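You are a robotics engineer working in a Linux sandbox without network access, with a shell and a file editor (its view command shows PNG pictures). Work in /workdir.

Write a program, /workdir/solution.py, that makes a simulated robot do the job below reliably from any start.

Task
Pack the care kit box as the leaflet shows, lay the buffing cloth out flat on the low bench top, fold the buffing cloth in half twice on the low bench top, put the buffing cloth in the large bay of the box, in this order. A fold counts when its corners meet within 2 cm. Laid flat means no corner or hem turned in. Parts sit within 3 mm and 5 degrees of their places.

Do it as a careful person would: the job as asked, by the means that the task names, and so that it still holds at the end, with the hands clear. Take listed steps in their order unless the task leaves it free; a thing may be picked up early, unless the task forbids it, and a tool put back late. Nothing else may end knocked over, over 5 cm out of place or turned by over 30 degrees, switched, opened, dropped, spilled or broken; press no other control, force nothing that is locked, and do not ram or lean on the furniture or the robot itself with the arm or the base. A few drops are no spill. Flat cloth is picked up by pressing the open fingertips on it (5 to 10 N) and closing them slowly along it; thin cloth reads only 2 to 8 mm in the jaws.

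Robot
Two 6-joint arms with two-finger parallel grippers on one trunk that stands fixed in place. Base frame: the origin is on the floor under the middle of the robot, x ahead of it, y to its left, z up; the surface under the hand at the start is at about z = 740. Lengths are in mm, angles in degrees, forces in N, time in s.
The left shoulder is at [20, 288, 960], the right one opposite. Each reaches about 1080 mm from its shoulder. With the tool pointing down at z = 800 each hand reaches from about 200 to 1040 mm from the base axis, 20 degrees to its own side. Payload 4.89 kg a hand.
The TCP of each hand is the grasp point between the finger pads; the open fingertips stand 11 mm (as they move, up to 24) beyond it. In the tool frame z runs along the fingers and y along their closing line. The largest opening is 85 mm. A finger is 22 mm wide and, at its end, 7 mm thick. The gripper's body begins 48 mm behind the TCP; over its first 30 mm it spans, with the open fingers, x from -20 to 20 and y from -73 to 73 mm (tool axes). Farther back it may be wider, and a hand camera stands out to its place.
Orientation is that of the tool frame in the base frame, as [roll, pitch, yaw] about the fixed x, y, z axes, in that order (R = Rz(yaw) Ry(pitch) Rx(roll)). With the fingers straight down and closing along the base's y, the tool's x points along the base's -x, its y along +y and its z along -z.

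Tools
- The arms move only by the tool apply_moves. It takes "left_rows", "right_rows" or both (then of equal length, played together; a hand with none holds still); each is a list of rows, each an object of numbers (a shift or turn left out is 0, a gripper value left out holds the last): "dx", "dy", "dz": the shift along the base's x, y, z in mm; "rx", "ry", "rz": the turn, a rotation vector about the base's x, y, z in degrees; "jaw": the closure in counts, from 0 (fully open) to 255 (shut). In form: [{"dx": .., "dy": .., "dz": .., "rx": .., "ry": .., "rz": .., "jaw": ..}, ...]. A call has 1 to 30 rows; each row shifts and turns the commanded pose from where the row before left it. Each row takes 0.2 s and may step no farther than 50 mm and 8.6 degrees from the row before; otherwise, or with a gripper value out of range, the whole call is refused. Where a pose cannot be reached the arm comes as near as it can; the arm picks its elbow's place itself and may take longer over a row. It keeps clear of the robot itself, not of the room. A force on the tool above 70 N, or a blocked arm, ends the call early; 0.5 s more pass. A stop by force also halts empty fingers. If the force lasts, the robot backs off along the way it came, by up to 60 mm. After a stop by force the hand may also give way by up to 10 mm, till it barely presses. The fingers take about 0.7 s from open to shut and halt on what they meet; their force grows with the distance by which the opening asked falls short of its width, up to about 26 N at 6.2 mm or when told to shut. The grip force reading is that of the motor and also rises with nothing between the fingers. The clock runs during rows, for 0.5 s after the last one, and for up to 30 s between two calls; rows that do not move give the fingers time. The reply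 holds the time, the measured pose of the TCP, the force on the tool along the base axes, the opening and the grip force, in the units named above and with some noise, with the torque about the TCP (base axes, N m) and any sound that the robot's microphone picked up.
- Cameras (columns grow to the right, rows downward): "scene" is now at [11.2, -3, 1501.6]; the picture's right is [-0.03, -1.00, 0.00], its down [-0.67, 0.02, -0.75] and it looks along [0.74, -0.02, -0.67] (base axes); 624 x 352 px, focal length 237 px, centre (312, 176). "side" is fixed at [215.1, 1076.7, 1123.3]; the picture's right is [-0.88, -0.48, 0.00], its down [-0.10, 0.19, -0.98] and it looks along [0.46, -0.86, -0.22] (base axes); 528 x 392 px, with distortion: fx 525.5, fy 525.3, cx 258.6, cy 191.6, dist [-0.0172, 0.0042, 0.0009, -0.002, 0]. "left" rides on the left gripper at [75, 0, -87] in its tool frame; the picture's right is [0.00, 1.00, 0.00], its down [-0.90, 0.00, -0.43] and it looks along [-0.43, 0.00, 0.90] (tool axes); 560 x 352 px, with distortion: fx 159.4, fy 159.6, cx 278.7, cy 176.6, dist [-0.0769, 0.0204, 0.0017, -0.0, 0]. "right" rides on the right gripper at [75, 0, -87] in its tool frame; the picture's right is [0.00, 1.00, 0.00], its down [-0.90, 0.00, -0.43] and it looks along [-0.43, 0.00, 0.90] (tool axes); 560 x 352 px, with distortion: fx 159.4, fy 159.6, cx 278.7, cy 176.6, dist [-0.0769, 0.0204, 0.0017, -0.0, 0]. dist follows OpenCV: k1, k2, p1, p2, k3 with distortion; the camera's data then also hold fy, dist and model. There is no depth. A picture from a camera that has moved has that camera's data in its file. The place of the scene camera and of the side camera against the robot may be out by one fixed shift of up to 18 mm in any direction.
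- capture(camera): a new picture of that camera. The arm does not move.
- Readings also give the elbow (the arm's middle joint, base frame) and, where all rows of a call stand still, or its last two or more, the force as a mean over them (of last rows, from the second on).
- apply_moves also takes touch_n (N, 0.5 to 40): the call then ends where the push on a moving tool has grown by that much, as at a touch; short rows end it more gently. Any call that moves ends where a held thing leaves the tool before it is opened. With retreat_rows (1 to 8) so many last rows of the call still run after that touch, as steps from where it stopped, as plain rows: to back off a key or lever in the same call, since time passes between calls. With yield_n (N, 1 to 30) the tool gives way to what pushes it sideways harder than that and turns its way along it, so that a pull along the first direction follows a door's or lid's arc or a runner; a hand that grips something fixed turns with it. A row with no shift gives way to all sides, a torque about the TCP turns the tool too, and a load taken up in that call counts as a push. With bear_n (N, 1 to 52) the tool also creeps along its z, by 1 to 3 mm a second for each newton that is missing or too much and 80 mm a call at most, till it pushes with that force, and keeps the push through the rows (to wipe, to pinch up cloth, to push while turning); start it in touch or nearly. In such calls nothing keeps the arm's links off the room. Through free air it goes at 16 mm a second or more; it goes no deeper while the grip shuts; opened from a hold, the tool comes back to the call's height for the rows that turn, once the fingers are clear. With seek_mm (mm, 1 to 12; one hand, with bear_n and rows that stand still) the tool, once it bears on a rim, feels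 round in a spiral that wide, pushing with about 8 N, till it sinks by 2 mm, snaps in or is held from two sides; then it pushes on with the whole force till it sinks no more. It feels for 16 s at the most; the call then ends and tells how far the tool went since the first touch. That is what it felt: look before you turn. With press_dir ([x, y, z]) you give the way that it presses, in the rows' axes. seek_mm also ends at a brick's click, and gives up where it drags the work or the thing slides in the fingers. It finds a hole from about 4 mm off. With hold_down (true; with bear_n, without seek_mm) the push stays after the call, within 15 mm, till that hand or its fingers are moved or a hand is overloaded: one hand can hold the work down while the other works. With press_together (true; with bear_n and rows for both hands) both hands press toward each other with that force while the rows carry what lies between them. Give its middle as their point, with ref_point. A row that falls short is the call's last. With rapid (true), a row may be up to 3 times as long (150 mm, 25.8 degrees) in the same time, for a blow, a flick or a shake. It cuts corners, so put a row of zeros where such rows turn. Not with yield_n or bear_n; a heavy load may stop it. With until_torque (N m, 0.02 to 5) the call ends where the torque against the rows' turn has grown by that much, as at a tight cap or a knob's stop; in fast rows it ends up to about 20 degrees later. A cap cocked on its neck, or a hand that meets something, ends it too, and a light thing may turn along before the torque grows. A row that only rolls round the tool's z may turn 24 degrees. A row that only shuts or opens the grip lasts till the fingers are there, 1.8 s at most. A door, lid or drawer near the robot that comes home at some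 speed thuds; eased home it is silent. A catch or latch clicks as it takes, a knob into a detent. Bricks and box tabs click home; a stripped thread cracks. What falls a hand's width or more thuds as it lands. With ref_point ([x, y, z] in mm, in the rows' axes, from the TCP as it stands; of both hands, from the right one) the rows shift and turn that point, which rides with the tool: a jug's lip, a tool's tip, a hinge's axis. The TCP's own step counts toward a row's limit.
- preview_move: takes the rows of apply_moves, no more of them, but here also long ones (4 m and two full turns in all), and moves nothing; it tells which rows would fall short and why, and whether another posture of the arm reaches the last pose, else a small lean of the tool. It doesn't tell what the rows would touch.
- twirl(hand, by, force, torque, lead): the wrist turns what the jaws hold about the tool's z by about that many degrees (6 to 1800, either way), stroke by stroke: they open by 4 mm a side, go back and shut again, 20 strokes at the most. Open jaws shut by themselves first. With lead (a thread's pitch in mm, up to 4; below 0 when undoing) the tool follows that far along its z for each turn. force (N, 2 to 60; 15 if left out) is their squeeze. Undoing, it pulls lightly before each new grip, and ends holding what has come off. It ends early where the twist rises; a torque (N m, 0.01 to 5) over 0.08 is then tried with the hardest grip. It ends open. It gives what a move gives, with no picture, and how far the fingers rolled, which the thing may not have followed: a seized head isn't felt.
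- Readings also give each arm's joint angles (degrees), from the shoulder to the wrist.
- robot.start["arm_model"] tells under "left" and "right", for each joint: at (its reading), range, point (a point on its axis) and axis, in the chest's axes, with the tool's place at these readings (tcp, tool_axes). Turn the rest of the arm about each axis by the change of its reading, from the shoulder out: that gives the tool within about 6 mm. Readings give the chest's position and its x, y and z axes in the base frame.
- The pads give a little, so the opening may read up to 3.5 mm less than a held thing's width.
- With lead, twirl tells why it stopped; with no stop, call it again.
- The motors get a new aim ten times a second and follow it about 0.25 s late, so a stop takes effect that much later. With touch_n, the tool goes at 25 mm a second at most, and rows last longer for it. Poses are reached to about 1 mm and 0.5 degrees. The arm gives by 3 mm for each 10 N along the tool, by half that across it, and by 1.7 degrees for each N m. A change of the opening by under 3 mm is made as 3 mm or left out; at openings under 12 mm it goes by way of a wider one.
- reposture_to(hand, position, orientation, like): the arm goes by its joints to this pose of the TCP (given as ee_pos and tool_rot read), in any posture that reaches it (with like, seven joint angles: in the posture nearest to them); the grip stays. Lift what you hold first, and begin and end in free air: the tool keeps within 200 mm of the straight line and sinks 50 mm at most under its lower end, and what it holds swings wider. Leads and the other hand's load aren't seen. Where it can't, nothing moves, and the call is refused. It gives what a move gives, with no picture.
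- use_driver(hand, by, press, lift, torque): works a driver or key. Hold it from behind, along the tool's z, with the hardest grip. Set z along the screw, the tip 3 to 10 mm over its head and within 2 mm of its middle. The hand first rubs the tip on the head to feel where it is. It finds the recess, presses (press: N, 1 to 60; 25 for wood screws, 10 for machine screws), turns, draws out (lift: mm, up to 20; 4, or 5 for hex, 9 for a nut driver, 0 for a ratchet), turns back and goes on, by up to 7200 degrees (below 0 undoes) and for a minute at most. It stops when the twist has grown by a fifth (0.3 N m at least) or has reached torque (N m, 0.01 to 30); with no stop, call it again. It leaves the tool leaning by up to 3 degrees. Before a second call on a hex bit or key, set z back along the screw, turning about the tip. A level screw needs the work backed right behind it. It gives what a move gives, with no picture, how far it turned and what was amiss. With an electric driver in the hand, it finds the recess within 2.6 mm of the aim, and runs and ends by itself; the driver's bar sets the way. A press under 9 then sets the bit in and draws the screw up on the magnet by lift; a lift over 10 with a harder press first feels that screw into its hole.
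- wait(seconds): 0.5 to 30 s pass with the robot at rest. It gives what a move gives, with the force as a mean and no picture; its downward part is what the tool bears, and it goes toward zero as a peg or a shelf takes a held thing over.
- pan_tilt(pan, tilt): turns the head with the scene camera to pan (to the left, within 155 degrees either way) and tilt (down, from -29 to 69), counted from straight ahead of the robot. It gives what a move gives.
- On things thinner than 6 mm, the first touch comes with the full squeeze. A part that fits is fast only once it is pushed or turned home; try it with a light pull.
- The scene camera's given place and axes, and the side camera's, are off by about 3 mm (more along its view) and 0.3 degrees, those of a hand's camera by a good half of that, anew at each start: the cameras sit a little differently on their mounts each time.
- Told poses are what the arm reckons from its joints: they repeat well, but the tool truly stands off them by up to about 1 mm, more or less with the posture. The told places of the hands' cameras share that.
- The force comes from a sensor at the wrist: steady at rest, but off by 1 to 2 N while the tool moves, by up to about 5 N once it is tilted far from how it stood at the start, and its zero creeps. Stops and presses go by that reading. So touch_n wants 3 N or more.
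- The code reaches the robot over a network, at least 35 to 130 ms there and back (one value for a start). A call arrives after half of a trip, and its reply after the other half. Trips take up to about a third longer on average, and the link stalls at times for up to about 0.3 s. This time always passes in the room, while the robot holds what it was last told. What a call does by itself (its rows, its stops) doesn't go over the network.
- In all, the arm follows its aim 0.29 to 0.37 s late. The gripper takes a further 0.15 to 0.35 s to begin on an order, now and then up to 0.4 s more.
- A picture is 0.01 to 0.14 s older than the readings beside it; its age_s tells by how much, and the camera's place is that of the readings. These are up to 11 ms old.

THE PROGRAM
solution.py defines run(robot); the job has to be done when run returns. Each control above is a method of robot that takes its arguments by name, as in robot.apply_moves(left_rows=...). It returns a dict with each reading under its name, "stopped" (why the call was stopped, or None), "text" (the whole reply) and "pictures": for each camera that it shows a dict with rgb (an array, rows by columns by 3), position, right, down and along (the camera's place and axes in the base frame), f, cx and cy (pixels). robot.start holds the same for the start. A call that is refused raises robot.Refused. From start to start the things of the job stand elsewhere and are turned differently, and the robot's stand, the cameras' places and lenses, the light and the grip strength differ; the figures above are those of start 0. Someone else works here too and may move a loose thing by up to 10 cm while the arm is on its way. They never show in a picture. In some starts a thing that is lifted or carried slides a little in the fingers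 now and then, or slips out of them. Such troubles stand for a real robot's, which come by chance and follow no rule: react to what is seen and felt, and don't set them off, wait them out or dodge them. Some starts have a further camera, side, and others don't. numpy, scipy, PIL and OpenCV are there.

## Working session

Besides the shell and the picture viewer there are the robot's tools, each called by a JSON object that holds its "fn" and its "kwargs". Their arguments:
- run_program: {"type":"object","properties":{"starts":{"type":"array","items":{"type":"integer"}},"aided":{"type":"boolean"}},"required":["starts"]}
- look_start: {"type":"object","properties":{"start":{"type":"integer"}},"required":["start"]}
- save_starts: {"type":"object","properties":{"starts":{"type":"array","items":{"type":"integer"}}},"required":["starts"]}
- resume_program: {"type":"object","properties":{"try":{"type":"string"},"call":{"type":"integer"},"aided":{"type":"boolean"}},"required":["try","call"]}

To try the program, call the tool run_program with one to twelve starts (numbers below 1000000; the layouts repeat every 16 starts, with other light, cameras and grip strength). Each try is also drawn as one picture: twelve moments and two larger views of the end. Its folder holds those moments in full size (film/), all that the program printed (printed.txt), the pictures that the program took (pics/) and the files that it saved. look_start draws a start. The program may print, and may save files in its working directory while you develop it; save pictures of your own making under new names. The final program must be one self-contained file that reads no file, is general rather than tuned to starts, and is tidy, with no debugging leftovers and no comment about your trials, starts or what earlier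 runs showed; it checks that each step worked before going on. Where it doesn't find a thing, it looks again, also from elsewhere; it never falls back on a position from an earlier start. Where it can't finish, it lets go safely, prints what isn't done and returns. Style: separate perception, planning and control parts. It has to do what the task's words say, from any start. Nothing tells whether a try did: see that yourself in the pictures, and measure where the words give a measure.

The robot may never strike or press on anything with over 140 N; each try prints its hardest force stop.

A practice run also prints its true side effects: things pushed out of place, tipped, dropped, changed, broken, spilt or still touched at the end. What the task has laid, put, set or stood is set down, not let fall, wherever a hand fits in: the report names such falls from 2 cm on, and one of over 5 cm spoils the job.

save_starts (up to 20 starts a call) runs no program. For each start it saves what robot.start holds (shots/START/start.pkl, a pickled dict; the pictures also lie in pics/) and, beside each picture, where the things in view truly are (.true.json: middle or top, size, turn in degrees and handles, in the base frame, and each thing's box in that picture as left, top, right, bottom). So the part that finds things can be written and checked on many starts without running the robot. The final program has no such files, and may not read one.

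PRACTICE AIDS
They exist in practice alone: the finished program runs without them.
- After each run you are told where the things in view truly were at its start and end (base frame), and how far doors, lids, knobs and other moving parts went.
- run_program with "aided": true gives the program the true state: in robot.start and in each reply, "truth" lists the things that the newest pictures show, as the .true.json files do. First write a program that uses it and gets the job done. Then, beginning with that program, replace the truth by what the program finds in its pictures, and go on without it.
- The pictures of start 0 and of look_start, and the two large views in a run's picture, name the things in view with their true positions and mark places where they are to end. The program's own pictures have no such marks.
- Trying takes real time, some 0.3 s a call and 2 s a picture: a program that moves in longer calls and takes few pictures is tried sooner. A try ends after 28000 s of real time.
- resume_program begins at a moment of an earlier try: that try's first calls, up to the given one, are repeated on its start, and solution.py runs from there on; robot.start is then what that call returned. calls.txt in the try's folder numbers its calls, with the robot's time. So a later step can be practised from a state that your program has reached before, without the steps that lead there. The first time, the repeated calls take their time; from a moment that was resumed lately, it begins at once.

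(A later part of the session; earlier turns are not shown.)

```bash
cd /workdir; cat dev/p00_head.py dev/p05_shapes.py dev/p10_view.py
```

```text
"""Packs the care kit box, then spreads the buffing cloth, folds it twice and lays it in the large bay."""
import contextlib
import functools
import heapq
import itertools
import math
from dataclasses import dataclass

import cv2
import numpy as np
from scipy import ndimage, optimize, spatial
from scipy.spatial.transform import Rotation

# ======================================================================================
# Geometry (mm, degrees, base frame)
# ======================================================================================
HANDS = ("left", "right")
X, Y, Z = np.eye(3)
DOWN = np.diag([-1.0, 1.0, -1.0])       # fingers straight down, camera on the robot's side


class Failed(Exception):
    """A step could not be done."""


def vec(*values):
    return np.array(values, float)


def unit(v):
    v = np.asarray(v, float)
    return v / max(np.linalg.norm(v), 1e-12)


def norm(v):
    return float(np.linalg.norm(v))


def at_height(p, z):
    return vec(p[0], p[1], z)


def heading(degrees):
    return vec(math.cos(math.radians(degrees)), math.sin(math.radians(degrees)), 0)


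def bearing(v):
    return math.degrees(math.atan2(v[1], v[0]))


def wrap(degrees, period=360.0):
    return (degrees + period / 2) % period - period / 2


def turn(rotvec):
    return cv2.Rodrigues(np.radians(np.asarray(rotvec, float)))[0]


def turn_of(matrix):
    return np.degrees(Rotation.from_matrix(matrix).as_rotvec())


def angle_between(a, b):
    return math.degrees(math.acos(np.clip(unit(a) @ unit(b), -1, 1)))


def frame_from(z, y):
    """Rotation whose z axis is z and whose y axis is as near to y as it can be."""
    z = unit(z)
    y = unit(y - (y @ z) * z)
    return np.column_stack([np.cross(y, z), y, z])


@dataclass
class Pose:
    p: np.ndarray
    R: np.ndarray

    def __matmul__(self, other):
        return Pose(self.p + self.R @ other.p, self.R @ other.R)

    def inverse(self):
        return Pose(-self.R.T @ self.p, self.R.T)

    def to_world(self, points):
        return np.asarray(points, float) @ self.R.T + self.p

    def to_local(self, points):
        return (np.asarray(points, float) - self.p) @ self.R

    def shifted(self, shift):
        return Pose(self.p + shift, self.R)

    def raised(self, height):
        return self.shifted(height * Z)

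    def backed(self, distance):
        return self.shifted(-distance * self.R[:, 2])

    def toward(self, other, share):
        return Pose(self.p + share * (other.p - self.p), turn(share * turn_of(other.R @ self.R.T)) @ self.R)


def tool_down(p, yaw=0.0, lean=None):
    """Tool pose with the fingers down, turned by yaw; lean tips the fingers that way, by its length in degrees."""
    R = turn(yaw * Z) @ DOWN
    if lean is not None:
        R = turn(np.cross(lean, Z)) @ R
    return Pose(np.asarray(p, float), R)



# ======================================================================================
# The things of the job: their shapes and colours, about their middles, z up
# ======================================================================================
BENCH_Z = 740.0


def block_distance(points, half):
    q = np.abs(points) - half
    return np.linalg.norm(np.maximum(q, 0), axis=-1) + np.minimum(q.max(axis=-1), 0)


def spaced(low, high, step):
    """The middles of equal pieces, about step long, of a range."""
    count = max(round((high - low) / step), 1)
    return low + (np.arange(count) + 0.5) * (high - low) / count


def line_pieces(a, b, step=9.0):
    """A straight edge cut into pieces of three points each."""
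    shares = spaced(0, 1, step / norm(b - a))
    return a + (shares[:, None] + vec(-1, 0, 1) / (3 * len(shares)))[..., None] * (b - a)


def ring_pieces(centre, radius):
    angles = spaced(0, 2 * np.pi, min(6 / radius, 0.5))
    angles = angles[:, None] + vec(-1, 0, 1) * 2 * np.pi / (3 * len(angles))
    return centre + radius * np.stack([np.cos(angles), np.sin(angles), 0 * angles], axis=-1)


def outline_pieces(half, z):
    corners = [vec(sx * half[0], sy * half[1], z) for sx, sy in ((1, 1), (-1, 1), (-1, -1), (1, -1))]
    return [line_pieces(a + 2 * unit(b - a), b - 2 * unit(b - a)) for a, b in zip(corners, np.roll(corners, 1, axis=0))]


class Shape:
    """A solid with points all over its surface (skin), their normals and the names of their colours."""
    GRAIN = 4.0

    def __init__(self, name, size, patches):
        self.name, self.size = name, vec(*size)
        self.skin, self.normals, self.colours = (np.array(column) for column in zip(*patches))
        self.height = self.size[2]


class Slab(Shape):
    """A block, perhaps with a bay (size) or round wells (x, radius) sunk into its top."""

    def __init__(self, name, size, colour, depth=0.0, bay=None, wells=(), lining=None):
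        self.half, self.depth, self.bay, self.wells = vec(*size) / 2, depth, bay, wells
        patches = []
        for axis, sign in itertools.product(range(3), (1, -1)):
            spans = [[sign * h] if i == axis else spaced(-h, h, self.GRAIN) for i, h in enumerate(self.half)]
            points = np.array(list(itertools.product(*spans)))
            open_top = self.hollow_distance(points) < 0
            patches += [(p, sign * np.eye(3)[axis], lining if hollow else colour) for p, hollow in zip(points, open_top)]
        super().__init__(name, size, patches)
        top = self.half[2]
        pieces = outline_pieces(self.half, top) + outline_pieces(self.half, -top)
        pieces += [ring_pieces(vec(x, 0, top), radius) for x, radius in wells]
        if bay:
            pieces += outline_pieces(vec(*bay) / 2, top)
        else:
            corners = [self.half * vec(sx, sy, 0) for sx in (1, -1) for sy in (1, -1)]
            pieces += [line_pieces(c - 0.85 * top * Z, c + 0.85 * top * Z) for c in corners]
        self.pieces = np.concatenate(pieces)

    def hollow_distance(self, points):
        sideways = np.full(points.shape[:-1], np.inf)
        if self.bay:
            sideways = block_distance(points[..., :2], vec(*self.bay) / 2)
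        for x, radius in self.wells:
            sideways = np.minimum(sideways, np.hypot(points[..., 0] - x, points[..., 1]) - radius)
        return np.maximum(sideways, self.half[2] - self.depth - points[..., 2])

    def distance(self, points):
        return np.maximum(block_distance(points, self.half), -self.hollow_distance(points))

    def edges(self, eye):
        return self.pieces


class Turned(Shape):
    """A round part, given from its foot up by bands: (height at the band's top, radius there, colour)."""

    def __init__(self, name, bands, lid):
        height = bands[-1][0]
        self.levels = vec(0, *[band[0] for band in bands]) - height / 2
        self.radii = vec(bands[0][1], *[band[1] for band in bands])
        self.radius = self.radii.max()
        colours = [band[2] for band in bands]
        around = lambda radius: [heading(a) for a in spaced(0, 360, math.degrees(self.GRAIN / radius))]
        patches = []
        for z in spaced(-height / 2, height / 2, self.GRAIN / 2):
            band, radius = np.searchsorted(self.levels, z) - 1, self.radius_at(z)
            slope = np.diff(self.radii)[band] / np.diff(self.levels)[band]
            patches += [(radius * d + z * Z, unit(d - slope * Z), colours[band]) for d in around(radius)]
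        for end, sign, colour in ((0, -1, colours[0]), (-1, 1, lid)):
            for radius in spaced(0, self.radii[end], self.GRAIN / 2):
                patches += [(radius * d + self.levels[end] * Z, sign * Z, colour) for d in around(radius)]
        super().__init__(name, (2 * self.radius, 2 * self.radius, height), patches)
        marked = [i for i, pair in enumerate(zip([None] + colours, colours + [None])) if pair[0] != pair[1]]
        self.rings = np.concatenate([ring_pieces(self.levels[i] * Z, self.radii[i]) for i in marked])

    def radius_at(self, z):
        return np.interp(z, self.levels, self.radii)

    def distance(self, points):
        z = points[..., 2]
        return np.maximum(np.hypot(points[..., 0], points[..., 1]) - self.radius_at(z), np.abs(z) - self.height / 2)

    def edges(self, eye):
        """The rings between its colours, and its outline as seen from the eye."""
        pieces = [self.rings]
        for (z0, z1), (r0, r1) in zip(itertools.pairwise(self.levels), itertools.pairwise(self.radii)):
            cosine = (r0 + (r1 - r0) * (eye[2] - z0) / (z1 - z0)) / max(norm(eye[:2]), 1e-6)
            if abs(cosine) < 0.9 and z1 - z0 > 4:
                for side in (1, -1):
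                    d = heading(bearing(eye) + side * math.degrees(math.acos(cosine)))
                    pieces.append(line_pieces(r0 * d + z0 * Z, r1 * d + z1 * Z, 6))
        return np.concatenate(pieces)


BOTTLE = Turned("bottle", [(18, 18, "amber"), (20.7, 18, "green"), (48.8, 18, "white"), (57, 18, "green"),
                           (61.5, 18, "amber"), (74.5, 9.6, "amber"), (90, 9.6, "black")], "black")
TIN = Turned("tin", [(7.8, 20, "metal"), (10, 20, "yellow"), (26.5, 20, "white"), (31.7, 20, "yellow"),
                     (40, 20, "metal")], "lid")
APPLICATOR = Turned("applicator", [(8.5, 16, "white"), (17.5, 16, "beech"), (24.5, 8, "beech"), (29.5, 8, "beech"),
                                   (37, 13, "beech"), (51, 13, "beech"), (54, 10, "beech")], "beech")
CORK = Turned("cork", [(6, 13, "tan"), (49, 13, "red"), (55, 13, "tan")], "tan")
WELLS = {BOTTLE: -68.5, TIN: -18.3, APPLICATOR: 29.8, CORK: 72.3}       # along the rack, in the leaflet's order
RACK_BRIDGE = 8.0                                                        # where its top is solid near its middle
PLAY = 0.5
RACK = Slab("rack", (189, 52, 36), "walnut", 14, wells=[(x, part.radius + PLAY) for part, x in WELLS.items()], lining="well")
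DIVIDER = Slab("divider", (197, 8, 26), "cherry")
BOX = Slab("box", (208, 270, 32), "birch", 26, bay=(190, 252), lining="birch")
BOARD = Slab("job board", (220, 310, 9), "slate")
HOLDER = Slab("holder", (15, 29, 11), "birch")
HOLDERS = (vec(-59.5, 125, 10), vec(59.5, 125, 10))                      # on the board
PARTS = (DIVIDER, RACK, *WELLS)
SLOTS_Y, SMALL_BAY_Y, LARGE_BAY_Y = 68.0, 99.0, -31.0                   # along the box
CAMERA = vec(75, 0, -87)                                                 # in the tool frame


def fingertip(opening):
    """How far the fingertips stand beyond the TCP."""
    return float(np.interp(opening, (0, 20, 40, 56, 65, 85), (24, 23.8, 22.4, 19.7, 17.5, 11)))


def gripper_distance(points, opening, with_camera=True):
    """Distance of points (tool frame) from the gripper."""
    x, y, z = np.abs(points[..., 0]), np.abs(points[..., 1]), points[..., 2]
    tip, pad = fingertip(opening), opening / 2
    outer = np.interp(z, (-62, tip - 46, tip - 38, tip - 7, tip - 5), (62 + opening / 8, pad + 31, pad + 13, pad + 13, pad + 7))
    inner = np.interp(z, (-49, -48, tip - 45), (-50, max(pad - 14, 0), pad))
    thick = np.interp(z, (-95, -75, tip - 58, tip - 50, tip - 37), (40, 22, 20, 14, 11))
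    distance = np.max([x - thick, 0.8 * (y - outer), inner - y, z - tip], axis=0)
    if with_camera:
        distance = np.minimum(distance, block_distance(points - vec(62, 0, -103), vec(36, 24, 24)))
    return distance


# ======================================================================================
# Perception: pictures
# ======================================================================================
def bench_grid(region, step, z=BENCH_Z):
    """Level points, in rows along x and columns along y, over a region (its low and its high corner)."""
    xs, ys = (np.arange(low, high - 1e-6, step) + step / 2 for low, high in zip(*region))
    return np.stack(np.meshgrid(xs, ys, [z], indexing="ij"), axis=-1)[:, :, 0]


class View:
    """A picture with its camera. A hand's camera also knows which pixels its own gripper hides."""

    def __init__(self, picture, mount=None, tool=None, opening=0.0):
        self.rgb = np.asarray(picture["rgb"], np.float32)
        self.focal = vec(picture["f"], picture.get("fy", picture["f"]))
        self.centre = vec(picture["cx"], picture["cy"])
        self.lens = vec(*picture.get("dist", np.zeros(5)))
        axes = np.column_stack([picture["right"], picture["down"], picture["along"]])
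        self.told = Pose(vec(*picture["position"]), Rotation.from_matrix(axes).as_matrix())
        self.remount(mount)
        self.size = np.array(self.rgb.shape[1::-1])
        self.clear = np.ones(self.rgb.shape[:2], bool) if tool is None else self._beside_gripper(tool, opening)
        self.cache = {}

    def remount(self, mount):
        """Takes over how the camera truly sits, against its told place."""
        self.calibrated = mount is not None
        self.camera = self.told @ mount if self.calibrated else self.told

    def project(self, points):
        """Pixels (column, row) of points; far outside the picture for those that the lens can't take in."""
        local = self.camera.to_local(points)
        x, y = (local[..., i] / np.maximum(local[..., 2], 1e-3) for i in (0, 1))
        x, y = np.clip(x, -3, 3), np.clip(y, -3, 3)
        k1, k2, p1, p2, k3 = self.lens
        r2 = x * x + y * y
        gain = 1 + r2 * (k1 + r2 * (k2 + r2 * k3))
        bent = np.stack([x * gain + 2 * p1 * x * y + p2 * (r2 + 2 * x * x), y * gain + p1 * (r2 + 2 * y * y) + 2 * p2 * x * y], axis=-1)
        return np.where((r2 < 4.5)[..., None], bent * self.focal + self.centre, -1e3)

    def rays(self, pixels):
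        pixels = np.asarray(pixels, float)
        matrix = np.array([[self.focal[0], 0, self.centre[0]], [0, self.focal[1], self.centre[1]], [0, 0, 1]])
        flat = cv2.undistortPointsIter(pixels.reshape(-1, 1, 2), matrix, self.lens, None, None, (cv2.TERM_CRITERIA_COUNT, 20, 0))
        return (np.c_[flat[:, 0], np.ones(len(flat))] @ self.camera.R.T).reshape(*pixels.shape[:-1], 3)

    def on_level(self, pixels, z):
        rays = self.rays(pixels)
        return self.camera.p + rays * (z - self.camera.p[2]) / np.minimum(rays[..., 2:], -1e-3)

    def _beside_gripper(self, tool, opening):
        grid = np.stack(np.meshgrid(np.arange(0, self.size[0], 4), np.arange(0, self.size[1], 4)), axis=-1) + 1.5
        eye, rays = tool.to_local(self.camera.p), self.rays(grid) @ tool.R
        hidden = np.zeros(grid.shape[:2], bool)
        for x in (38, 28, 20, 14, 10, 5, 0, -5, -10):
            points = eye + rays * (x - eye[0]) / np.minimum(rays[..., :1], -1e-3)
            hidden |= gripper_distance(points, opening, with_camera=False) < 2.5
        return cv2.resize(hidden.astype(np.uint8), tuple(self.size), interpolation=cv2.INTER_NEAREST) == 0

    def lookup(self, image, pixels, outside=0):
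        """The image's values at the nearest pixels."""
        nearest = np.rint(pixels).astype(int)
        inside = ((nearest >= 0) & (nearest < self.size)).all(axis=-1)
        column, row = np.moveaxis(np.clip(nearest, 0, self.size - 1), -1, 0)
        return np.where(inside.reshape(inside.shape + (1,) * (image.ndim - 2)), image[row, column], outside)

    def sample(self, image, pixels):
        """The image's values between the pixels, for a two-dimensional array of them."""
        return cv2.remap(image, pixels.astype(np.float32), None, cv2.INTER_CUBIC, borderMode=cv2.BORDER_REPLICATE)

    def sees(self, points):
        return self.lookup(self.clear, self.project(points), False)

    def white(self):
        """The colour of the bench top, which is the commonest light colour at its level."""
        grid = bench_grid(((680, -800), (1100, 420)), 8)
        grid = grid[self.sees(grid)]
        colours = self.lookup(self.rgb, self.project(grid)) if len(grid) > 50 else self.rgb[self.clear]
        light = colours.min(axis=1)
        low, high = np.percentile(light, (60, 90))
        return np.median(colours[(light >= low) & (light <= high)], axis=0)

    def tones(self):
        """Each pixel's colour against the bench's: lightness, redness and blueness, as logarithms."""
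        red, green, blue = np.moveaxis(np.log(cv2.GaussianBlur(self.rgb, (0, 0), 0.6) / self.white + 0.08), -1, 0)
        return np.stack([(red + green + blue) / 3, red - green, blue - green], axis=-1).astype(np.float32)
```

```bash
cd /workdir; cat dev/p12_find.py dev/p14_fit.py
```

```text
# ======================================================================================
# Perception: finding a rigid thing by its colours
# ======================================================================================
PALETTE = {     # tone (see View.tones) and its spread
    "amber": ((-0.65, 0.33, -0.64), (0.3, 0.1, 0.14)),
    "green": ((-0.85, -0.25, -0.3), (0.35, 0.2, 0.2)),
    "white": ((-0.1, -0.03, 0.0), (0.3, 0.04, 0.06)),
    "black": ((-1.4, -0.02, 0.05), (0.35, 0.06, 0.08)),
    "yellow": ((-0.3, 0.02, -0.3), (0.35, 0.05, 0.16)),
    "metal": ((-0.45, -0.02, 0.04), (0.35, 0.04, 0.04)),
    "lid": ((-0.15, -0.06, 0.07), (0.25, 0.02, 0.03)),
    "beech": ((-0.5, 0.34, -0.26), (0.3, 0.06, 0.05)),
    "tan": ((-0.3, 0.16, -0.24), (0.3, 0.07, 0.06)),
    "red": ((-0.92, 0.65, -0.1), (0.3, 0.08, 0.06)),
    "cherry": ((-0.3, 0.25, -0.21), (0.3, 0.06, 0.04)),
    "walnut": ((-0.65, 0.2, -0.1), (0.35, 0.05, 0.04)),
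    "well": ((-1.3, 0.19, -0.07), (0.45, 0.08, 0.06)),
}


def likeness(view, colour):
    """For each pixel, how much likelier its tone is for this colour than for the picture at large (logarithm)."""
    if "commonness" not in view.cache:
        cell, low = vec(0.15, 0.025, 0.025), vec(-2.6, -1.0, -1.2)
        index = np.clip(((view.tones - low) / cell).astype(int), 0, (22, 79, 63))
        counts = np.zeros((23, 80, 64))
        np.add.at(counts, tuple(index[view.clear].T), 1 / view.clear.sum() / cell.prod())
        view.cache["commonness"] = ndimage.gaussian_filter(counts, 1.0)[tuple(np.moveaxis(index, -1, 0))] + 0.15
    if colour not in view.cache:
        tone, spread = map(np.array, PALETTE[colour])
        density = (1 + (((view.tones - tone) / spread) ** 2).sum(axis=-1) / 8) ** -5.5 / (14 * spread.prod())
        ratio = np.log(0.15 + np.minimum(density / view.cache["commonness"], 12))
        view.cache[colour] = np.where(view.clear, ratio, 0).astype(np.float32)
    return view.cache[colour]


def colour_scores(shape, views, positions, rotations, samples):
    """How well the views bear out each of these poses."""
    picked = np.random.default_rng(0).permutation(len(shape.skin))[:samples]
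    points = positions[:, None] + shape.skin[picked] @ rotations.transpose(0, 2, 1)
    normals = shape.normals[picked] @ rotations.transpose(0, 2, 1)
    scores = np.zeros(len(positions))
    for view in views:
        sight = view.camera.p - points
        facing = np.maximum((sight * normals).sum(axis=-1) / np.linalg.norm(sight, axis=-1), 0)
        pixels = view.project(points)
        for colour in set(shape.colours[picked]):
            of_it = shape.colours[picked] == colour
            scores += (facing[:, of_it] * view.lookup(likeness(view, colour), pixels[:, of_it])).sum(axis=1)
    return scores / len(picked)


def lowest_z(shape, positions, rotations):
    """The height of the lowest point, for one pose or many."""
    up = np.abs(rotations[..., 2, :])
    if isinstance(shape, Slab):
        return positions[..., 2] - up @ shape.half
    return positions[..., 2] - up[..., 2] * shape.height / 2 - np.hypot(up[..., 0], up[..., 1]) * shape.radius


def resting_ways(shape):
    """Rotations in which a thing may rest, roughly."""
    if isinstance(shape, Turned):
        return np.array([np.eye(3), turn(180 * X)] + [turn(yaw * Z) @ turn(90 * X) for yaw in range(0, 360, 24)])
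    return np.array([turn(yaw * Z) @ turn(roll * X) for roll in (0, 90) for yaw in range(0, 360 if shape.wells else 180, 6)])


def likely_spots(shape, views, region, count):
    """The spots on the bench, within region, near which the views agree on all of the thing's colours."""
    grid, total = bench_grid(region, 5), 0
    for colour, share in zip(*np.unique(shape.colours, return_counts=True)):
        levels = []
        for height in np.arange(8, shape.height + 18, 9):
            pixels = [view.project(grid + height * Z) for view in views]
            levels.append(sum(view.lookup(likeness(view, colour), p) for view, p in zip(views, pixels)))
        near = ndimage.maximum_filter(np.max(levels, axis=0), max(round(min(shape.size[0], shape.height) / 8), 1))
        total = total + math.sqrt(share) * ndimage.gaussian_filter(near, 1.0)
    return grid.reshape(-1, 3)[np.argsort(-total, axis=None)[:count]]


def climb(shape, views, positions, rotations, judge):
    """Improves each pose by random trials in ever smaller steps."""
    random, trials, count = np.random.default_rng(1), 40, len(positions)
    lever = np.maximum(np.roll(shape.size, 1), np.roll(shape.size, 2)) / 2
    for step in (5, 4, 3, 2.2, 1.6, 1.1, 0.8, 0.5):
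        change = random.normal(size=(count, trials, 6)) * step * (random.random((count, trials, 6)) < 0.6)
        change[:, 0] = 0
        turns = Rotation.from_rotvec((change[..., 3:] / lever).reshape(-1, 3)).as_matrix().reshape(count, trials, 3, 3)
        moved, turned = positions[:, None] + change[..., :3], rotations[:, None] @ turns
        scores = judge(moved.reshape(-1, 3), turned.reshape(-1, 3, 3), 300).reshape(count, trials)
        best = np.arange(count), scores.argmax(axis=1)
        positions, rotations = moved[best], turned[best]
    return positions, rotations


def search(shape, views, region, others=()):
    """The poses of a thing within region that fit the views' colours best and keep out of the others (shape, pose)."""
    def judge(positions, rotations, samples):
        gap = lowest_z(shape, positions, rotations) - BENCH_Z
        penalty = 0.02 * (np.maximum(-2 - gap, 0) + np.maximum(gap - 16, 0))
        for other, pose in others:
            penalty += 0.05 * np.maximum(shape.size.min() / 3 - other.distance(pose.to_local(positions)), 0)
        return colour_scores(shape, views, positions, rotations, samples) - len(views) * penalty

    spots, ways = likely_spots(shape, views, region, 300), resting_ways(shape)
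    rest = 6 - lowest_z(shape, np.zeros(3), ways)
    positions = (spots[:, None] + rest[:, None] * Z).reshape(-1, 3)
    rotations = np.tile(ways, (len(spots), 1, 1))
    scores = np.concatenate([judge(positions[i:i + 3000], rotations[i:i + 3000], 70) for i in range(0, len(positions), 3000)])
    leaders = []
    for _ in range(10):
        leaders.append(scores.argmax())
        alike = np.einsum("kij,ij->k", rotations, rotations[leaders[-1]]) > 2.5
        scores[alike & (np.linalg.norm(positions - positions[leaders[-1]], axis=1) < 15)] = -np.inf
    positions, rotations = climb(shape, views, positions[leaders], rotations[leaders], judge)
    scores = judge(positions, rotations, 1500)
    return [Pose(positions[i], rotations[i]) for i in np.argsort(-scores)[:3] if scores[i] > scores.max() - 0.25 * abs(scores.max())]


def unhidden(view, points, solids):
    """Which points none of the solids (shape, pose) hides from the camera. The points lie on the first of them."""
    sight = view.camera.p - points
    sight /= np.linalg.norm(sight, axis=-1, keepdims=True)
    along = points[:, None] + sight[:, None] * np.r_[1.5, 3, np.arange(6, 130, 5)][:, None]
    free = np.ones(len(points), bool)
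    for number, (shape, pose) in enumerate(solids):
        free &= shape.distance(pose.to_local(along)).min(axis=1) > (2.0 if number else -0.25)
    return free


def colour_match(shape, views, pose, others=(), unseen=-2.0):
    """The mean likeness of the surface that the views show: over 0 where the thing is there, down to -1.9."""
    picked = np.random.default_rng(0).permutation(len(shape.skin))[:800]
    points, normals, colours = pose.to_world(shape.skin[picked]), shape.normals[picked] @ pose.R.T, shape.colours[picked]
    total, shown = 0.0, 0.0
    for view in views:
        sight = view.camera.p - points
        facing = np.maximum((sight * normals).sum(axis=1) / np.linalg.norm(sight, axis=1), 0)
        facing *= view.sees(points) & unhidden(view, points, [(shape, pose), *others])
        shown += facing.sum()
        for colour in set(colours):
            total += facing[colours == colour] @ view.lookup(likeness(view, colour), view.project(points[colours == colour]))
    return float(total / shown) if shown > 0.06 * len(picked) else unseen


def find_dark_rectangle(views, size, z, region):
    """The level pose of a rectangle of this size, at height z within region, that is darker inside than outside."""
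    step, (low, high) = 2.0, np.array(region, float)
    middle, radius = (low + high) / 2, norm(high - low) / 2 + norm(size) / 2
    grid = bench_grid((middle - radius, middle + radius), step, z)
    slopes, counts = np.zeros((2, *grid.shape[:2]), np.float32), 1e-3
    for view in views:
        seen = ndimage.binary_erosion(view.sees(grid), iterations=3)
        light = ndimage.gaussian_filter(view.sample(view.tones[..., 0] + view.tones[..., 2], view.project(grid)), 0.8)
        slopes += np.tanh(np.array(np.gradient(light)) / 0.06) * seen
        counts = counts + seen
    slopes /= counts
    best, centre, cells = (-np.inf, None), (np.array(grid.shape[:2]) - 1) / 2, np.rint(vec(*size) / step).astype(int)
    for yaw in np.arange(0, 180, 1.5):
        R = turn(yaw * Z)
        warp, sides = cv2.getRotationMatrix2D(tuple(centre), -yaw, 1), []
        for axis in (0, 1):
            slope = cv2.warpAffine(np.tensordot(R[:2, axis], slopes, 1).astype(np.float32), warp, grid.shape[:2])
            line = ndimage.uniform_filter1d(slope, cells[1 - axis], axis=1 - axis)
            sides += [sign * np.roll(line, -sign * (cells[axis] // 2), axis) for sign in (1, -1)]
        score = np.sqrt(np.clip(sides, 0, None) + 0.02).sum(axis=0)
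        for cell in np.argwhere(score >= max(score.max(), best[0])):
            p = at_height(middle + R[:2, :2] @ (cell - centre) * step, z)
            if (p[:2] > low).all() and (p[:2] < high).all():
                best = (score.max(), Pose(p, R))
    return best[1]


def slot_darkness(views, box):
    """How much darker than the rim beside them the box's slots are, if it lies this way round."""
    points = box.to_world([[(side * (BOX.bay[0] / 2 + 1.5), SLOTS_Y + along, BOX.half[2]) for along in (-11, -2, 2, 11)] for side in (1, -1)])
    drops = [light @ (1, -1, -1, 1) for view in views
             for light, seen in zip(view.sample(view.tones[..., 0], view.project(points)), view.sees(points)) if seen.all()]
    return float(np.mean(drops)) / 2 if drops else 0.0


def benchness(view):
    """For each pixel: 1 where it has the bench top's colour, falling to 0 where it hasn't."""
    light, red, blue = np.moveaxis(view.tones, -1, 0)
    return np.exp(-(np.minimum(light + 0.15, 0) / 0.45) ** 2 - (red / 0.16) ** 2 - (blue / 0.2) ** 2).astype(np.float32)


def find_front_edge(views):
    """The x of the bench's front edge, from views that look down on it from over the bench; None if they don't show it."""
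    eye = np.mean([view.camera.p for view in views], axis=0)
    grid, rises, counts = bench_grid(((400, eye[1] - 220), (eye[0], eye[1] + 120)), 0.5)[:, ::16], 0, 0
    for view in views:
        seen = ndimage.binary_erosion(view.sees(grid), np.ones((25, 1)))
        rises = rises + (seen * ndimage.gaussian_filter1d(view.sample(benchness(view), view.project(grid)), 6, axis=0, order=1)).sum(axis=1)
        counts = counts + seen.sum(axis=1)
    steps = 15 * rises / (counts + 10)
    return float(grid[steps.argmax(), 0, 0]) if steps.max() > 0.5 else None


# ======================================================================================
# Perception: fitting a rigid thing's edges to the pictures
# ======================================================================================
@dataclass
class Fit:
    pose: Pose
    support: float      # share of the edges in view that the pictures bear out
    count: int          # pieces of edge that they bear out


def edge_offsets(view, pixels, normals, reach):
    """For pieces of edge: how far along its normal the picture's edge lies (pixels), and how strong that is."""
    steps = np.arange(-reach - 3, reach + 3.1, 0.5)
    lines = pixels[:, :, None] + steps[:, None] * normals[:, None, None]
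    profile = view.sample(view.rgb, lines.reshape(-1, len(steps), 2)).reshape(*lines.shape[:3], 3).mean(axis=1)
    slope = ndimage.gaussian_filter1d(profile, 1.2, axis=1, order=1) * 2
    grey = slope.mean(axis=-1)
    strength = np.sqrt(grey ** 2 + 2 * ((slope - grey[..., None]) ** 2).sum(axis=-1))
    left, middle, right = strength[:, :-2], strength[:, 1:-1], strength[:, 2:]
    peaks = (middle > left) & (middle >= right) & (np.abs(steps[1:-1]) <= reach)
    merit = np.where(peaks, np.sqrt(middle) * np.exp(-(steps[1:-1] / reach) ** 2), 0)
    best = np.arange(len(pixels)), merit.argmax(axis=1)
    between = 0.5 * (left[best] - right[best]) / np.minimum(left[best] - 2 * middle[best] + right[best], -1e-6)
    return steps[1:-1][best[1]] + 0.5 * np.clip(between, -1, 1), np.where(merit[best] > 0, middle[best], 0)


def edge_equations(view, shape, pose, others, reach):
    """Offsets of the thing's edges in a view, their weights, and how they change with a small shift and turn of it."""
    pieces = pose.to_world(shape.edges(pose.to_local(view.camera.p)))
    pieces = pieces[view.sees(pieces).all(axis=1)]
    pieces = pieces[unhidden(view, pieces[:, 1], [(shape, pose), *others])]
    pixels = view.project(pieces)
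    along = pixels[:, 2] - pixels[:, 0]
    length = np.linalg.norm(along, axis=1)
    usable = (length > 1.0) & ((pixels[:, 1] > 4) & (pixels[:, 1] < view.size - 5)).all(axis=1)
    if not usable.any():
        return np.zeros(0), np.zeros(0), np.zeros((0, 2, 3))
    points, pixels, normals = pieces[usable, 1], pixels[usable], (along[usable] / length[usable, None])[:, ::-1] * (1, -1)
    offsets, strength = edge_offsets(view, pixels, normals, reach)
    rate = ((view.project(points[:, None] + 0.1 * np.eye(3)) - pixels[:, 1:2]) * normals[:, None]).sum(axis=-1) / 0.1
    return offsets, strength ** 2 / (strength ** 2 + 16), np.stack([rate, np.radians(np.cross(points - pose.p, rate))], axis=1)


def fit_edges(shape, views, guess, slack, others=(), axes=np.eye(3), start=np.zeros(6)):
    """Moves a guessed pose till the thing's edges lie on those in the views.
    Slack tells how far off the guess may be, in mm along and degrees about the axes."""
    change, prior = np.array(start, float), vec(*slack) ** -2.0
    changed = lambda: Pose(guess.p + axes @ change[:3], turn(axes @ change[3:]) @ guess.R)
    for reach in (4, 3, 2.5, 2, 1.5, 1.5, 1.5):
        offsets, weights, rates = map(np.concatenate, zip(*(edge_equations(v, shape, changed(), others, reach) for v in views)))
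        rates, step = (rates @ axes).reshape(-1, 6), np.zeros(6)
        for _ in range(4):
            weighted = rates.T * weights / (1 + ((offsets - rates @ step) / (0.3 * reach)) ** 2) ** 2 / 0.5 ** 2
            step = np.linalg.solve(weighted @ rates + np.diag(prior), weighted @ offsets - prior * change)
        change += step
    borne = (np.abs(offsets) < 0.7) & (weights > 0.4)
    return Fit(changed(), float(borne.sum() / max(len(borne), 1)), int(borne.sum()))


def best_fit(shape, views, guess, slack, others=(), axes=np.eye(3)):
    """The best of the edge fits that begin at the guess and all round it."""
    starts = [np.zeros(6)] + [sign * slack[i] * np.eye(6)[i] for i in range(6) if slack[i] >= 3 for sign in (1, -1)]
    return max((fit_edges(shape, views, guess, slack, others, axes, start) for start in starts), key=lambda fit: fit.count * fit.support)


def fit_mount(views, guess):
    """How a hand's camera sits against its told place, from several views of the empty box; None if they don't show it."""
    rim = BOX.pieces[BOX.pieces[:, 1, 2] > 0, 1]
    sightings = []
    for view in views:
        fit = best_fit(BOX, [view], guess, (5, 5, 4, 0.5, 0.5, 2))
        points = rim[view.sees(fit.pose.to_world(rim))]
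        if fit.support > 0.7 and fit.count > 80:
            sightings.append((view, points, view.project(fit.pose.to_world(points))))
    if len(sightings) < 3:
        return None

    def errors(change):
        box = Pose(guess.p + at_height(change[6:8], 0), turn(change[8] * Z) @ guess.R)
        for view, _, _ in sightings:
            view.remount(Pose(change[:3], turn(change[3:6])))
        misses = [(view.project(box.to_world(points)) - pixels).ravel() for view, points, pixels in sightings]
        return np.concatenate(misses + [change[:6] / (2, 2, 3, 0.3, 0.3, 0.3)])

    change = optimize.least_squares(errors, np.zeros(9), loss="soft_l1").x
    return Pose(change[:3], turn(change[3:6])) if np.median(np.abs(errors(change))) < 0.5 else None
```

```bash
cd /workdir; cat dev/p20_scene.py dev/p30_kin.py
```

```text
# ======================================================================================
# Perception: what is known of the bench
# ======================================================================================
def level_pose(p, yaw):
    return Pose(np.asarray(p, float), turn(yaw * Z))


def on_bench(box):
    return level_pose(at_height(box.p, BENCH_Z + BOX.half[2]), bearing(box.R[:, 0]))


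def tilt_of(pose):
    return angle_between(pose.R[:, 2], Z)


def plain_pose(shape, pose):
    """Of the poses in which a symmetrical part looks the same, the one that is most nearly upright."""
    R = pose.R
    if shape is DIVIDER and (R[2, 2] if abs(R[2, 2]) > 0.7 else R[2, 1]) < 0 or shape is CORK and R[2, 2] < 0:
        R = R @ turn(180 * X)
    if isinstance(shape, Turned):
        R = frame_from(R[:, 2], np.cross(Z, R[:, 2]) if tilt_of(Pose(pose.p, R)) % 175 > 5 else Y)
    return Pose(pose.p, R)


def around(p, distance):
    return p[:2] - distance, p[:2] + distance


class Scene:
    """The last known places of the rigid things, the cloth's footprint and the bench's front edge."""

    def __init__(self):
        self.front = None
        self.places = {}
        self.packed = []
        self.cloth = np.zeros((0, 3))

    def solids(self, without=None):
        return [(shape, pose) for shape, pose in self.places.items() if shape not in (without, BOARD)]

    def seat(self, part):
        """Where a part belongs."""
        if part in WELLS:
            return self.places[RACK] @ Pose(vec(WELLS[part], 0, RACK.half[2] - RACK.depth + part.height / 2), np.eye(3))
        along = SLOTS_Y if part is DIVIDER else SMALL_BAY_Y
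        return self.places[BOX] @ level_pose((0, along, BOX.half[2] - BOX.depth + part.height / 2), 0)

    def put_box(self, pose):
        """Notes the box's place; what is packed goes with it."""
        for part in self.packed:
            self.places[part] = pose @ self.places[BOX].inverse() @ self.places[part]
        self.places[BOX] = pose

    def refit_box(self, views, guess, others=()):
        """Fits the box near a guess; tells whether it is there."""
        guess = on_bench(guess)
        inside = [(part, guess @ self.places[BOX].inverse() @ self.places[part]) for part in self.packed]
        fit = best_fit(BOX, views, guess, (4, 4, 0.15 if all(v.calibrated for v in views) else 2, 0.05, 0.05, 2), inside + list(others))
        if fit.support < 0.6 or fit.count < 40:
            return False
        self.put_box(fit.pose)
        return True

    def find_box(self, views, region, others=()):
        """Looks for the box within region; which way round it lies is taken from its last place."""
        rim = find_dark_rectangle(views, BOX.bay, BENCH_Z + BOX.height, region)
        if rim is None:
            return False
        last = bearing(self.places[BOX].R[:, 0]) if BOX in self.places else 0.0
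        return self.refit_box(views, level_pose(rim.p, last + wrap(bearing(rim.R[:, 0]) - last, 180)), others)

    def orient_box(self, views):
        """Tells the empty box's ends apart by its slots."""
        ways = [self.places[BOX], self.places[BOX] @ level_pose((0, 0, 0), 180)]
        darkness = [slot_darkness(views, way) for way in ways]
        self.places[BOX] = ways[int(np.argmax(darkness))]
        return abs(darkness[0] - darkness[1]) > 0.08

    def find_board(self, views, region):
        top = find_dark_rectangle(views, BOARD.size[:2] - 4, BENCH_Z + BOARD.height, region)
        if top is not None:
            self.places[BOARD] = level_pose(top.p - BOARD.half[2] * Z, 90 + wrap(bearing(top.R[:, 0]) - 90, 180))

    def refit_part(self, part, views, guesses):
        """Fits a part near the best of some guesses, either way round; tells whether it is there."""
        others, rated = self.solids(without=part), []
        for guess, R in itertools.product(guesses, [np.eye(3)] + {TIN: [turn(180 * X)], RACK: [turn(180 * Z)]}.get(part, [])):
            fit = best_fit(part, views, Pose(guess.p, guess.R @ R), (3, 3, 3, 6, 6, 6), others)
            match = colour_match(part, views, fit.pose, others)
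            if match > 0.3 and fit.support > 0.45:
                rated.append((0.5 * match + 2 * fit.support, fit.pose))
        if rated:
            self.places[part] = plain_pose(part, max(rated, key=lambda pair: pair[0])[1])
        return bool(rated)

    def find_part(self, part, views, region):
        (x0, y0), high = region
        guesses = search(part, views, ((max(x0, self.front - 15), y0), high), self.solids(without=part))
        if part in self.places:
            guesses.append(self.places[part])
        if region[1][1] > self.places[BOX].p[1] - BOX.half[0] and (part not in WELLS or RACK in self.packed):
            guesses.append(self.seat(part))
        return self.refit_part(part, views, guesses)

    def has_gone(self, part, views):
        """Whether the views show that a part is no longer at its last place."""
        return colour_match(part, views, self.places[part], self.solids(without=part), unseen=1.0) < -0.2

    def obstacles(self, middle, without=None, reach=220.0):
        """Points on all that stands near a place, and the room that a hand has to leave to each."""
        floor = bench_grid(around(middle, reach), 5).reshape(-1, 3)
        ground = [floor[floor[:, 0] > self.front - 3]]
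        things = [self.cloth + height * Z for height in (3, 15, 30, 42)]
        for shape, pose in self.places.items():
            if shape is BOARD:
                ground.append(pose.to_world(BOARD.skin[BOARD.normals[:, 2] >= 0]))
                things += [pose.to_world(HOLDER.skin + holder) for holder in HOLDERS]
            elif shape is BOX:
                things.append(pose.to_world(BOX.skin[(BOX.hollow_distance(BOX.skin) > 0) & (BOX.normals[:, 2] >= 0)]))
            elif shape is not without:
                things.append(pose.to_world(shape.skin))
        near = lambda points: points[(np.abs(points[:, :2] - middle[:2]) < reach).all(axis=1)]
        return near(np.concatenate(ground)), near(np.concatenate(things))

    def skyline(self, a, b, width=110.0):
        """The height of the tallest thing near the way from a to b."""
        _, things = self.obstacles((a + b) / 2, reach=norm(b - a) / 2 + width)
        way = (b - a)[:2]
        shares = np.clip((things[:, :2] - a[:2]) @ way / max(way @ way, 1.0), 0, 1)
        near = np.linalg.norm(things[:, :2] - a[:2] - shares[:, None] * way, axis=1) < width
        return float(things[near, 2].max(initial=BENCH_Z + BOARD.height))

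class Kinematics:
    """One arm's joints, from the model that the robot gives at the start."""
    ACTIVE = [0, 1, 3, 4, 5, 6]
    MARGIN = vec(5, 5, 14, 5, 5, 4)

    def __init__(self, start, hand):
        model = start["arm_model"][hand]
        chest = Pose(vec(*start["chest position"]), np.array(start["chest axes"], float).T)
        pick = lambda key: np.array(model[key], float)[self.ACTIVE]
        self.rest, self.range = pick("at"), pick("range")
        self.points = chest.to_world(pick("point"))
        self.axes = np.array([chest.R @ unit(a) for a in pick("axis")])
        axes = Rotation.from_matrix(np.array(model["tool_axes"], float).T).as_matrix()
        self.tool = chest @ Pose(vec(*model["tcp"]), axes)
        self.base = self.points[0]

    def forward(self, joints):
        """The tool's pose, and a point on and the direction of each joint's axis."""
        link, points, axes = Pose(np.zeros(3), np.eye(3)), [], []
        for point, axis, angle in zip(self.points, self.axes, joints - self.rest):
            points.append(link.to_world(point))
            axes.append(link.R @ axis)
            R = turn(axis * angle)
            link = link @ Pose(point - R @ point, R)
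        return link @ self.tool, np.array(points), np.array(axes)

    def solve(self, pose):
        """Joint angles for a tool pose, in the arm's usual posture, or None if it is out of reach."""
        joints = self.rest.copy()
        joints[0] += self.axes[0, 2] * wrap(bearing(pose.p - self.base) - bearing(self.tool.p - self.base))
        for _ in range(40):
            now, points, axes = self.forward(joints)
            swing = np.cross(now.R[:, 2], pose.R[:, 2])
            swing = unit(swing) * math.radians(angle_between(now.R[:, 2], pose.R[:, 2]))
            error = np.r_[pose.p - now.p, 300 * swing]
            if norm(error) < 0.3:
                roll = turn_of(pose.R @ now.R.T) @ axes[5]
                joints[5] = wrap(joints[5] + roll)
                inside = (joints >= self.range[:, 0] + self.MARGIN) & (joints <= self.range[:, 1] - self.MARGIN)
                return joints if inside.all() and 15 < joints[4] < 165 else None
            across = axes[:5] - np.outer(axes[:5] @ now.R[:, 2], now.R[:, 2])
            jacobian = np.hstack([np.cross(axes[:5], now.p - points[:5]), 300 * across]).T
            step = np.degrees(np.linalg.solve(jacobian.T @ jacobian + 25 * np.eye(5), jacobian.T @ error))
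            joints[:5] += step * min(1.0, 20 / max(np.abs(step).max(), 1e-9))
            joints[2] = max(joints[2], 3.0)
        return None

    def reaches(self, *poses):
        return all(self.solve(pose) is not None for pose in poses)
```

```bash
cd /workdir; cat dev/p32_plan.py
```

```text
# ======================================================================================
# Planning: where to look from, how to hold a part and where to set it down
# ======================================================================================
CLEAR_Z = 900.0         # a TCP this high passes over everything on the bench
APPROACH = 30.0         # the last stretch to and from a part runs along the fingers


def viewpoint(arm, now, eye, target, yaws=range(-180, 180, 30)):
    """A reachable tool pose that puts the hand's camera near eye, with target in the clear part of its picture."""
    outward, options = unit(at_height(eye - arm.base, 0)), []
    for drawn_in, lean, yaw in itertools.product((0, 25, 50, 90, 140), (0, 10, 20, 30), yaws):
        R, place = tool_down(eye, yaw, lean * outward).R, eye - drawn_in * outward
        p = place - R @ CAMERA
        p[2] = max(p[2], CLEAR_Z - 10 + 55 * abs(R[2, 1]))
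        x, y, z = (target - p) @ R - CAMERA
        ahead, aside = math.degrees(math.atan2(-x, z)), math.degrees(math.atan2(y, z))
        cost = drawn_in / 15 + lean / 10 + ((ahead - 3) / 14) ** 2 + (aside / 45) ** 2
        options.append((cost + norm(turn_of(R @ now.R.T)) / 70 + abs(yaw) / 200, Pose(p, R)))
    for _, pose in sorted(options, key=lambda option: option[0]):
        if arm.reaches(pose):
            return pose
    raise Failed("a place can't be looked at")


@dataclass(eq=False)
class Hold:
    """A way to hold a part."""
    tool: Pose          # in the part's frame
    width: float
    cost: float


def hold_at(point, pointing, closing, width, cost, inset=6.0):
    """The hold that has a point of the part between the pads, inset short of the fingertips."""
    R = frame_from(vec(*pointing), closing)
    return Hold(Pose(vec(*point) - (fingertip(width) - inset) * R[:, 2], R), width, cost)


def slanted(degrees):
    return math.sin(math.radians(degrees)), 0, -math.cos(math.radians(degrees))


GRIP_LEVELS = {BOTTLE: (46, 54), TIN: (32,), APPLICATOR: (43,), CORK: (39, 45)}     # above the foot, from above
UPEND_LEVELS = {BOTTLE: (46, 36), TIN: (22,), APPLICATOR: (44,), CORK: (30, 38, 24)}


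def round_holds(part, slants, levels):
    """Holds across a round part, the fingers slanting from its axis."""
    holds = []
    for (number, slant), (rank, level) in itertools.product(enumerate(slants), enumerate(levels)):
        z = level - part.height / 2
        radius = float(part.radius_at(z))
        insets = (6.0,) if abs(slant) < 45 else (radius - 3, radius - 7, radius - 9)
        holds += [hold_at((0, 0, z), slanted(slant), Y, 2 * radius, 0.3 * (number + rank + i), inset) for i, inset in enumerate(insets)]
    return holds


def top_holds(part, exact):
    """Holds on a standing part that leave its foot free; exact keeps to those that are good for fitting it in."""
    if part in WELLS:
        return round_holds(part, (0, 12, -12, 24, -24) if exact else (0, 12, -12, 24, -24, 36, -36), GRIP_LEVELS[part])
    offsets = (0, 14, -14) if exact else (0, 14, -14, 36, -36) + ((80, -80) if part is DIVIDER else ())
    slants = (0,) if exact else (0, 12, -12, 24, -24)
    depths = (18, 12, 8) if part is DIVIDER else (14, 9)
    return [hold_at((offset, 0, part.half[2] - depth + 6), slanted(slant), side * Y, part.size[1], abs(offset) / 30 + 0.4 * rank)
            for offset in offsets for slant in slants for rank, depth in enumerate(depths) for side in (1, -1)]


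def flat_holds(part):
    """Holds near one end of a slab that lies on its side, across its height."""
    return [hold_at((offset, part.half[1] * up - up * depth, 0), (0, -up, 0), side * Z, part.height, abs(abs(offset) - 62) / 30 + 0.5 * rank, 0)
            for offset in (62, -62, 80, -80, 40, -40) for rank, depth in enumerate((7.5, 6, 4.5)) for up in (1, -1) for side in (1, -1)]


def alike(part, pose):
    """The poses in which a part, turned about its z, fills the same room."""
    step = 10 if part in WELLS else 180 if part is DIVIDER else 360
    return [pose @ level_pose((0, 0, 0), spin) for spin in range(0, 360, step)]


def way_in(tool, height):
    """From over a place down to the tool pose there."""
    near = tool.backed(APPROACH)
    return [Pose(at_height(near.p, max(height, near.p[2])), tool.R), near, tool]


class Surroundings:
    """What a hand has to keep off near one place."""

    def __init__(self, scene, middle, part):
        self.ground, self.things = scene.obstacles(middle, without=part)

    def room(self, tool, opening, more=()):
        """The least gap between the gripper and a thing, or -1 if it comes too near the ground."""
        gaps = []
        for points in (self.ground, np.concatenate([self.things, *more])):
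            local = tool.to_local(points)
            local = local[(local[:, 2] < 36) & (np.abs(local[:, 1]) < 85) & (local[:, 0] > -55) & (local[:, 0] < 110)]
            gaps.append(gripper_distance(local, opening).min(initial=12.0))
        return float(gaps[1]) if gaps[0] > 0.8 else -1.0

    def is_open(self, tool, opening, own):
        """Whether the open gripper gets to a tool pose past everything, the part's own surface included."""
        near = tool.backed(APPROACH)
        poses = [tool.backed(d) for d in (0, 10, 20, 30)] + [near.raised(h) for h in (20, 40, 70)]
        return all(self.room(pose, opening, [own]) > 1.5 for pose in poses)


def awkwardness(tool):
    return angle_between(tool.R[:, 2], -Z) / 25 + abs(bearing(-tool.R[:, 0])) / 180


@dataclass
class Pick:
    hold: Hold
    tool: Pose
    opening: float
    goal: Pose = None       # where the part is to go


def picks(arm, scene, part, holds):
    """The reachable and free ways to take a part in one of these holds, the best first."""
    pose = scene.places[part]
    near, own = Surroundings(scene, pose.p, part), pose.to_world(part.skin)
    stances = alike(part, pose) if part in WELLS else [pose]
    options = [(hold.cost + awkwardness(tool), hold, tool) for hold in holds for tool in (s @ hold.tool for s in stances) if tool.R[2, 2] < -0.4]
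    queue = [(cost, number, hold, tool, None) for number, (cost, hold, tool) in enumerate(options)]
    heapq.heapify(queue)
    while queue:
        cost, number, hold, tool, opening = heapq.heappop(queue)
        if opening is None:
            if near.room(tool, hold.width) > 1.5 and arm.reaches(*way_in(tool, CLEAR_Z)):
                for spare in (20, 13, 8):
                    gap = min(near.room(tool, hold.width + spare), spare / 2)
                    if gap > 1.5:
                        heapq.heappush(queue, (cost + 12 / min(gap, 9), number + spare / 100, hold, tool, hold.width + spare))
        elif near.is_open(tool, opening, own):
            yield Pick(hold, tool, opening)


def placing(arm, scene, part, hold, goals, lifted=0.0):
    """The best of the goals (or a pose alike) to which the hand can bring a part in this hold, or None."""
    for goal in goals:
        near = Surroundings(scene, goal.p, part)
        stances = [s for s in alike(part, goal) if (s @ hold.tool).R[2, 2] < -0.3]
        for stance in sorted(stances, key=lambda s: placing_cost(s @ hold.tool, lifted)):
            tool = (stance @ hold.tool).raised(lifted)
            if near.room(tool, hold.width + 10) > 1.0 and arm.reaches(tool.raised(100), *way_in(tool, CLEAR_Z)):
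                return stance
    return None


def placing_cost(tool, into_rack):
    """Over the rack the fingers close across it, so that the camera looks along its wells."""
    return awkwardness(tool) + (3 * abs(tool.R[1, 1]) if into_rack else 0)


def free_spots(scene, part, rotations):
    """Poses with these rotations in which a part has room around it on the bare bench, the handiest first."""
    handy = vec(scene.front + 70, -110, BENCH_Z)
    ground, things = scene.obstacles(handy, without=part, reach=450)
    taken = spatial.cKDTree(np.concatenate([ground[ground[:, 2] > BENCH_Z + 1], things])[:, :2])
    options = []
    for R in rotations:
        outline = part.skin[::25] @ R.T
        for spot in bench_grid(((scene.front + 30, -520), (scene.front + 290, 60)), 20).reshape(-1, 3):
            gap = min(taken.query((spot + outline)[:, :2])[0].min(), spot[0] + outline[:, 0].min() - scene.front + 15)
            if gap > 25:
                options.append((norm(spot - handy) + 4 * max(60 - gap, 0), Pose(spot - lowest_z(part, np.zeros(3), R) * Z, R)))
    return [pose for _, pose in sorted(options, key=lambda option: option[0])[:8]]


def standing_spots(scene, part):
    return free_spots(scene, part, [np.eye(3)] if part in WELLS else [turn(yaw * Z) for yaw in (90, 45, 135, 0)])


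def plan_move(arm, scene, part, may_fit):
    """The next thing to do with a part, as ("fit" | "set" | "hand over", Pick): fit it in if it stands level,
    else stand it up in a free spot, else lay it there in a way from which it can be stood up."""
    tilt, plans = tilt_of(scene.places[part]), []
    if may_fit and tilt < 3.5:
        plans.append(("fit", top_holds(part, True), lambda: [scene.seat(part)], 8.0))
    if tilt < 50:
        plans.append(("set", top_holds(part, False), lambda: standing_spots(scene, part), 0.0))
    elif part in WELLS:
        lying = [turn(yaw * Z) @ turn(90 * Y) for yaw in (0, 180)]
        plans.append(("set", round_holds(part, (-60, -68), UPEND_LEVELS[part]), lambda: standing_spots(scene, part), 0.0))
        plans.append(("set", round_holds(part, (90, -90, 75, -75, 105, -105, 120, 60), UPEND_LEVELS[part]), lambda: free_spots(scene, part, lying), 0.0))
    else:
        plans.append(("hand over", flat_holds(part), None, 0.0))
    for kind, holds, find_goals, lifted in plans:
        goals, tried = find_goals and find_goals(), {}
        for pick in picks(arm, scene, part, holds):
            if kind == "hand over":
                return kind, pick
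            if pick.hold not in tried:
                tried[pick.hold] = placing(arm, scene, part, pick.hold, goals, lifted)
            pick.goal = tried[pick.hold]
            if pick.goal is not None:
                return kind, pick
    raise Failed(f"there is no way to take hold of the {part.name}")


def plan_handover(scene, part, hold):
    """The part's pose in the air between the hands, and the left hand's hold on it. The hands meet in a V."""
    right = tool_down((scene.front + 130, -110, 845), 0, 45 * Y)
    pose = right @ hold.tool.inverse()
    top = 1 if pose.R[1, 2] > 0 else -1
    offset = -math.copysign(min(120 - abs(hold.tool.p[0]), 60), hold.tool.p[0])
    closing = pose.R.T @ tool_down(pose.p, 0, -45 * Y).R[:, 1]
    return pose, hold_at((offset, 0, top * (part.half[2] - 10)), (0, 0, -top), closing, part.size[1], 0)


def box_goal(scene, y):
    """The box near the front edge, its small bay toward the robot."""
    return level_pose((scene.front + 160, y, BENCH_Z + BOX.half[2]), 90)


def is_at_work(scene, y, leeway=1.0):
    box = scene.places[BOX]
    return norm(box.p - box_goal(scene, y).p) < 15 * leeway and abs(wrap(bearing(box.R[:, 0]) - 90)) < 4 * leeway


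def plan_box_drag(arm, scene, goal):
    """Tool poses that take the box by a wall and slide it to the goal, turning it where the bench is free."""
    box = scene.places[BOX]
    yaw, swing = bearing(box.R[:, 0]), wrap(bearing(goal.R[:, 0]) - bearing(box.R[:, 0]))
    path = [box]
    if abs(swing) > 12:
        spot = vec(scene.front + 170, 270, box.p[2])
        path += [level_pose(spot, yaw + share * swing) for share in np.linspace(0, 1, 2 + int(abs(swing) / 25))]
    path.append(goal)
    wall, depth = (BOX.half[:2] + vec(*BOX.bay) / 2) / 2, BOX.half[2] + 4
    grips = [((side * wall[0], 0, depth), yaw) for side in (1, -1) for yaw in (90, -90)]
    grips += [((0, side * wall[1], depth), yaw) for side in ((-1,) if scene.packed else (-1, 1)) for yaw in (0, 180)]
    options = []
    for point, yaw in grips:
        tools = [pose @ tool_down(point, yaw) for pose in path]
        joints = [arm.solve(tool) for tool in [tools[0].raised(70), *tools, tools[-1].raised(70)]]
        if all(j is not None for j in joints) and np.abs(np.diff([j[5] for j in joints])).max() < 90:
            pull = unit(path[1].p - box.p) @ unit(at_height(tools[0].p - box.p, 0))
            options.append((max(abs(j[5]) for j in joints) / 180 - pull, tools))
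    if not options:
        raise Failed("the box can't be reached")
    return min(options, key=lambda option: option[0])[1]
```

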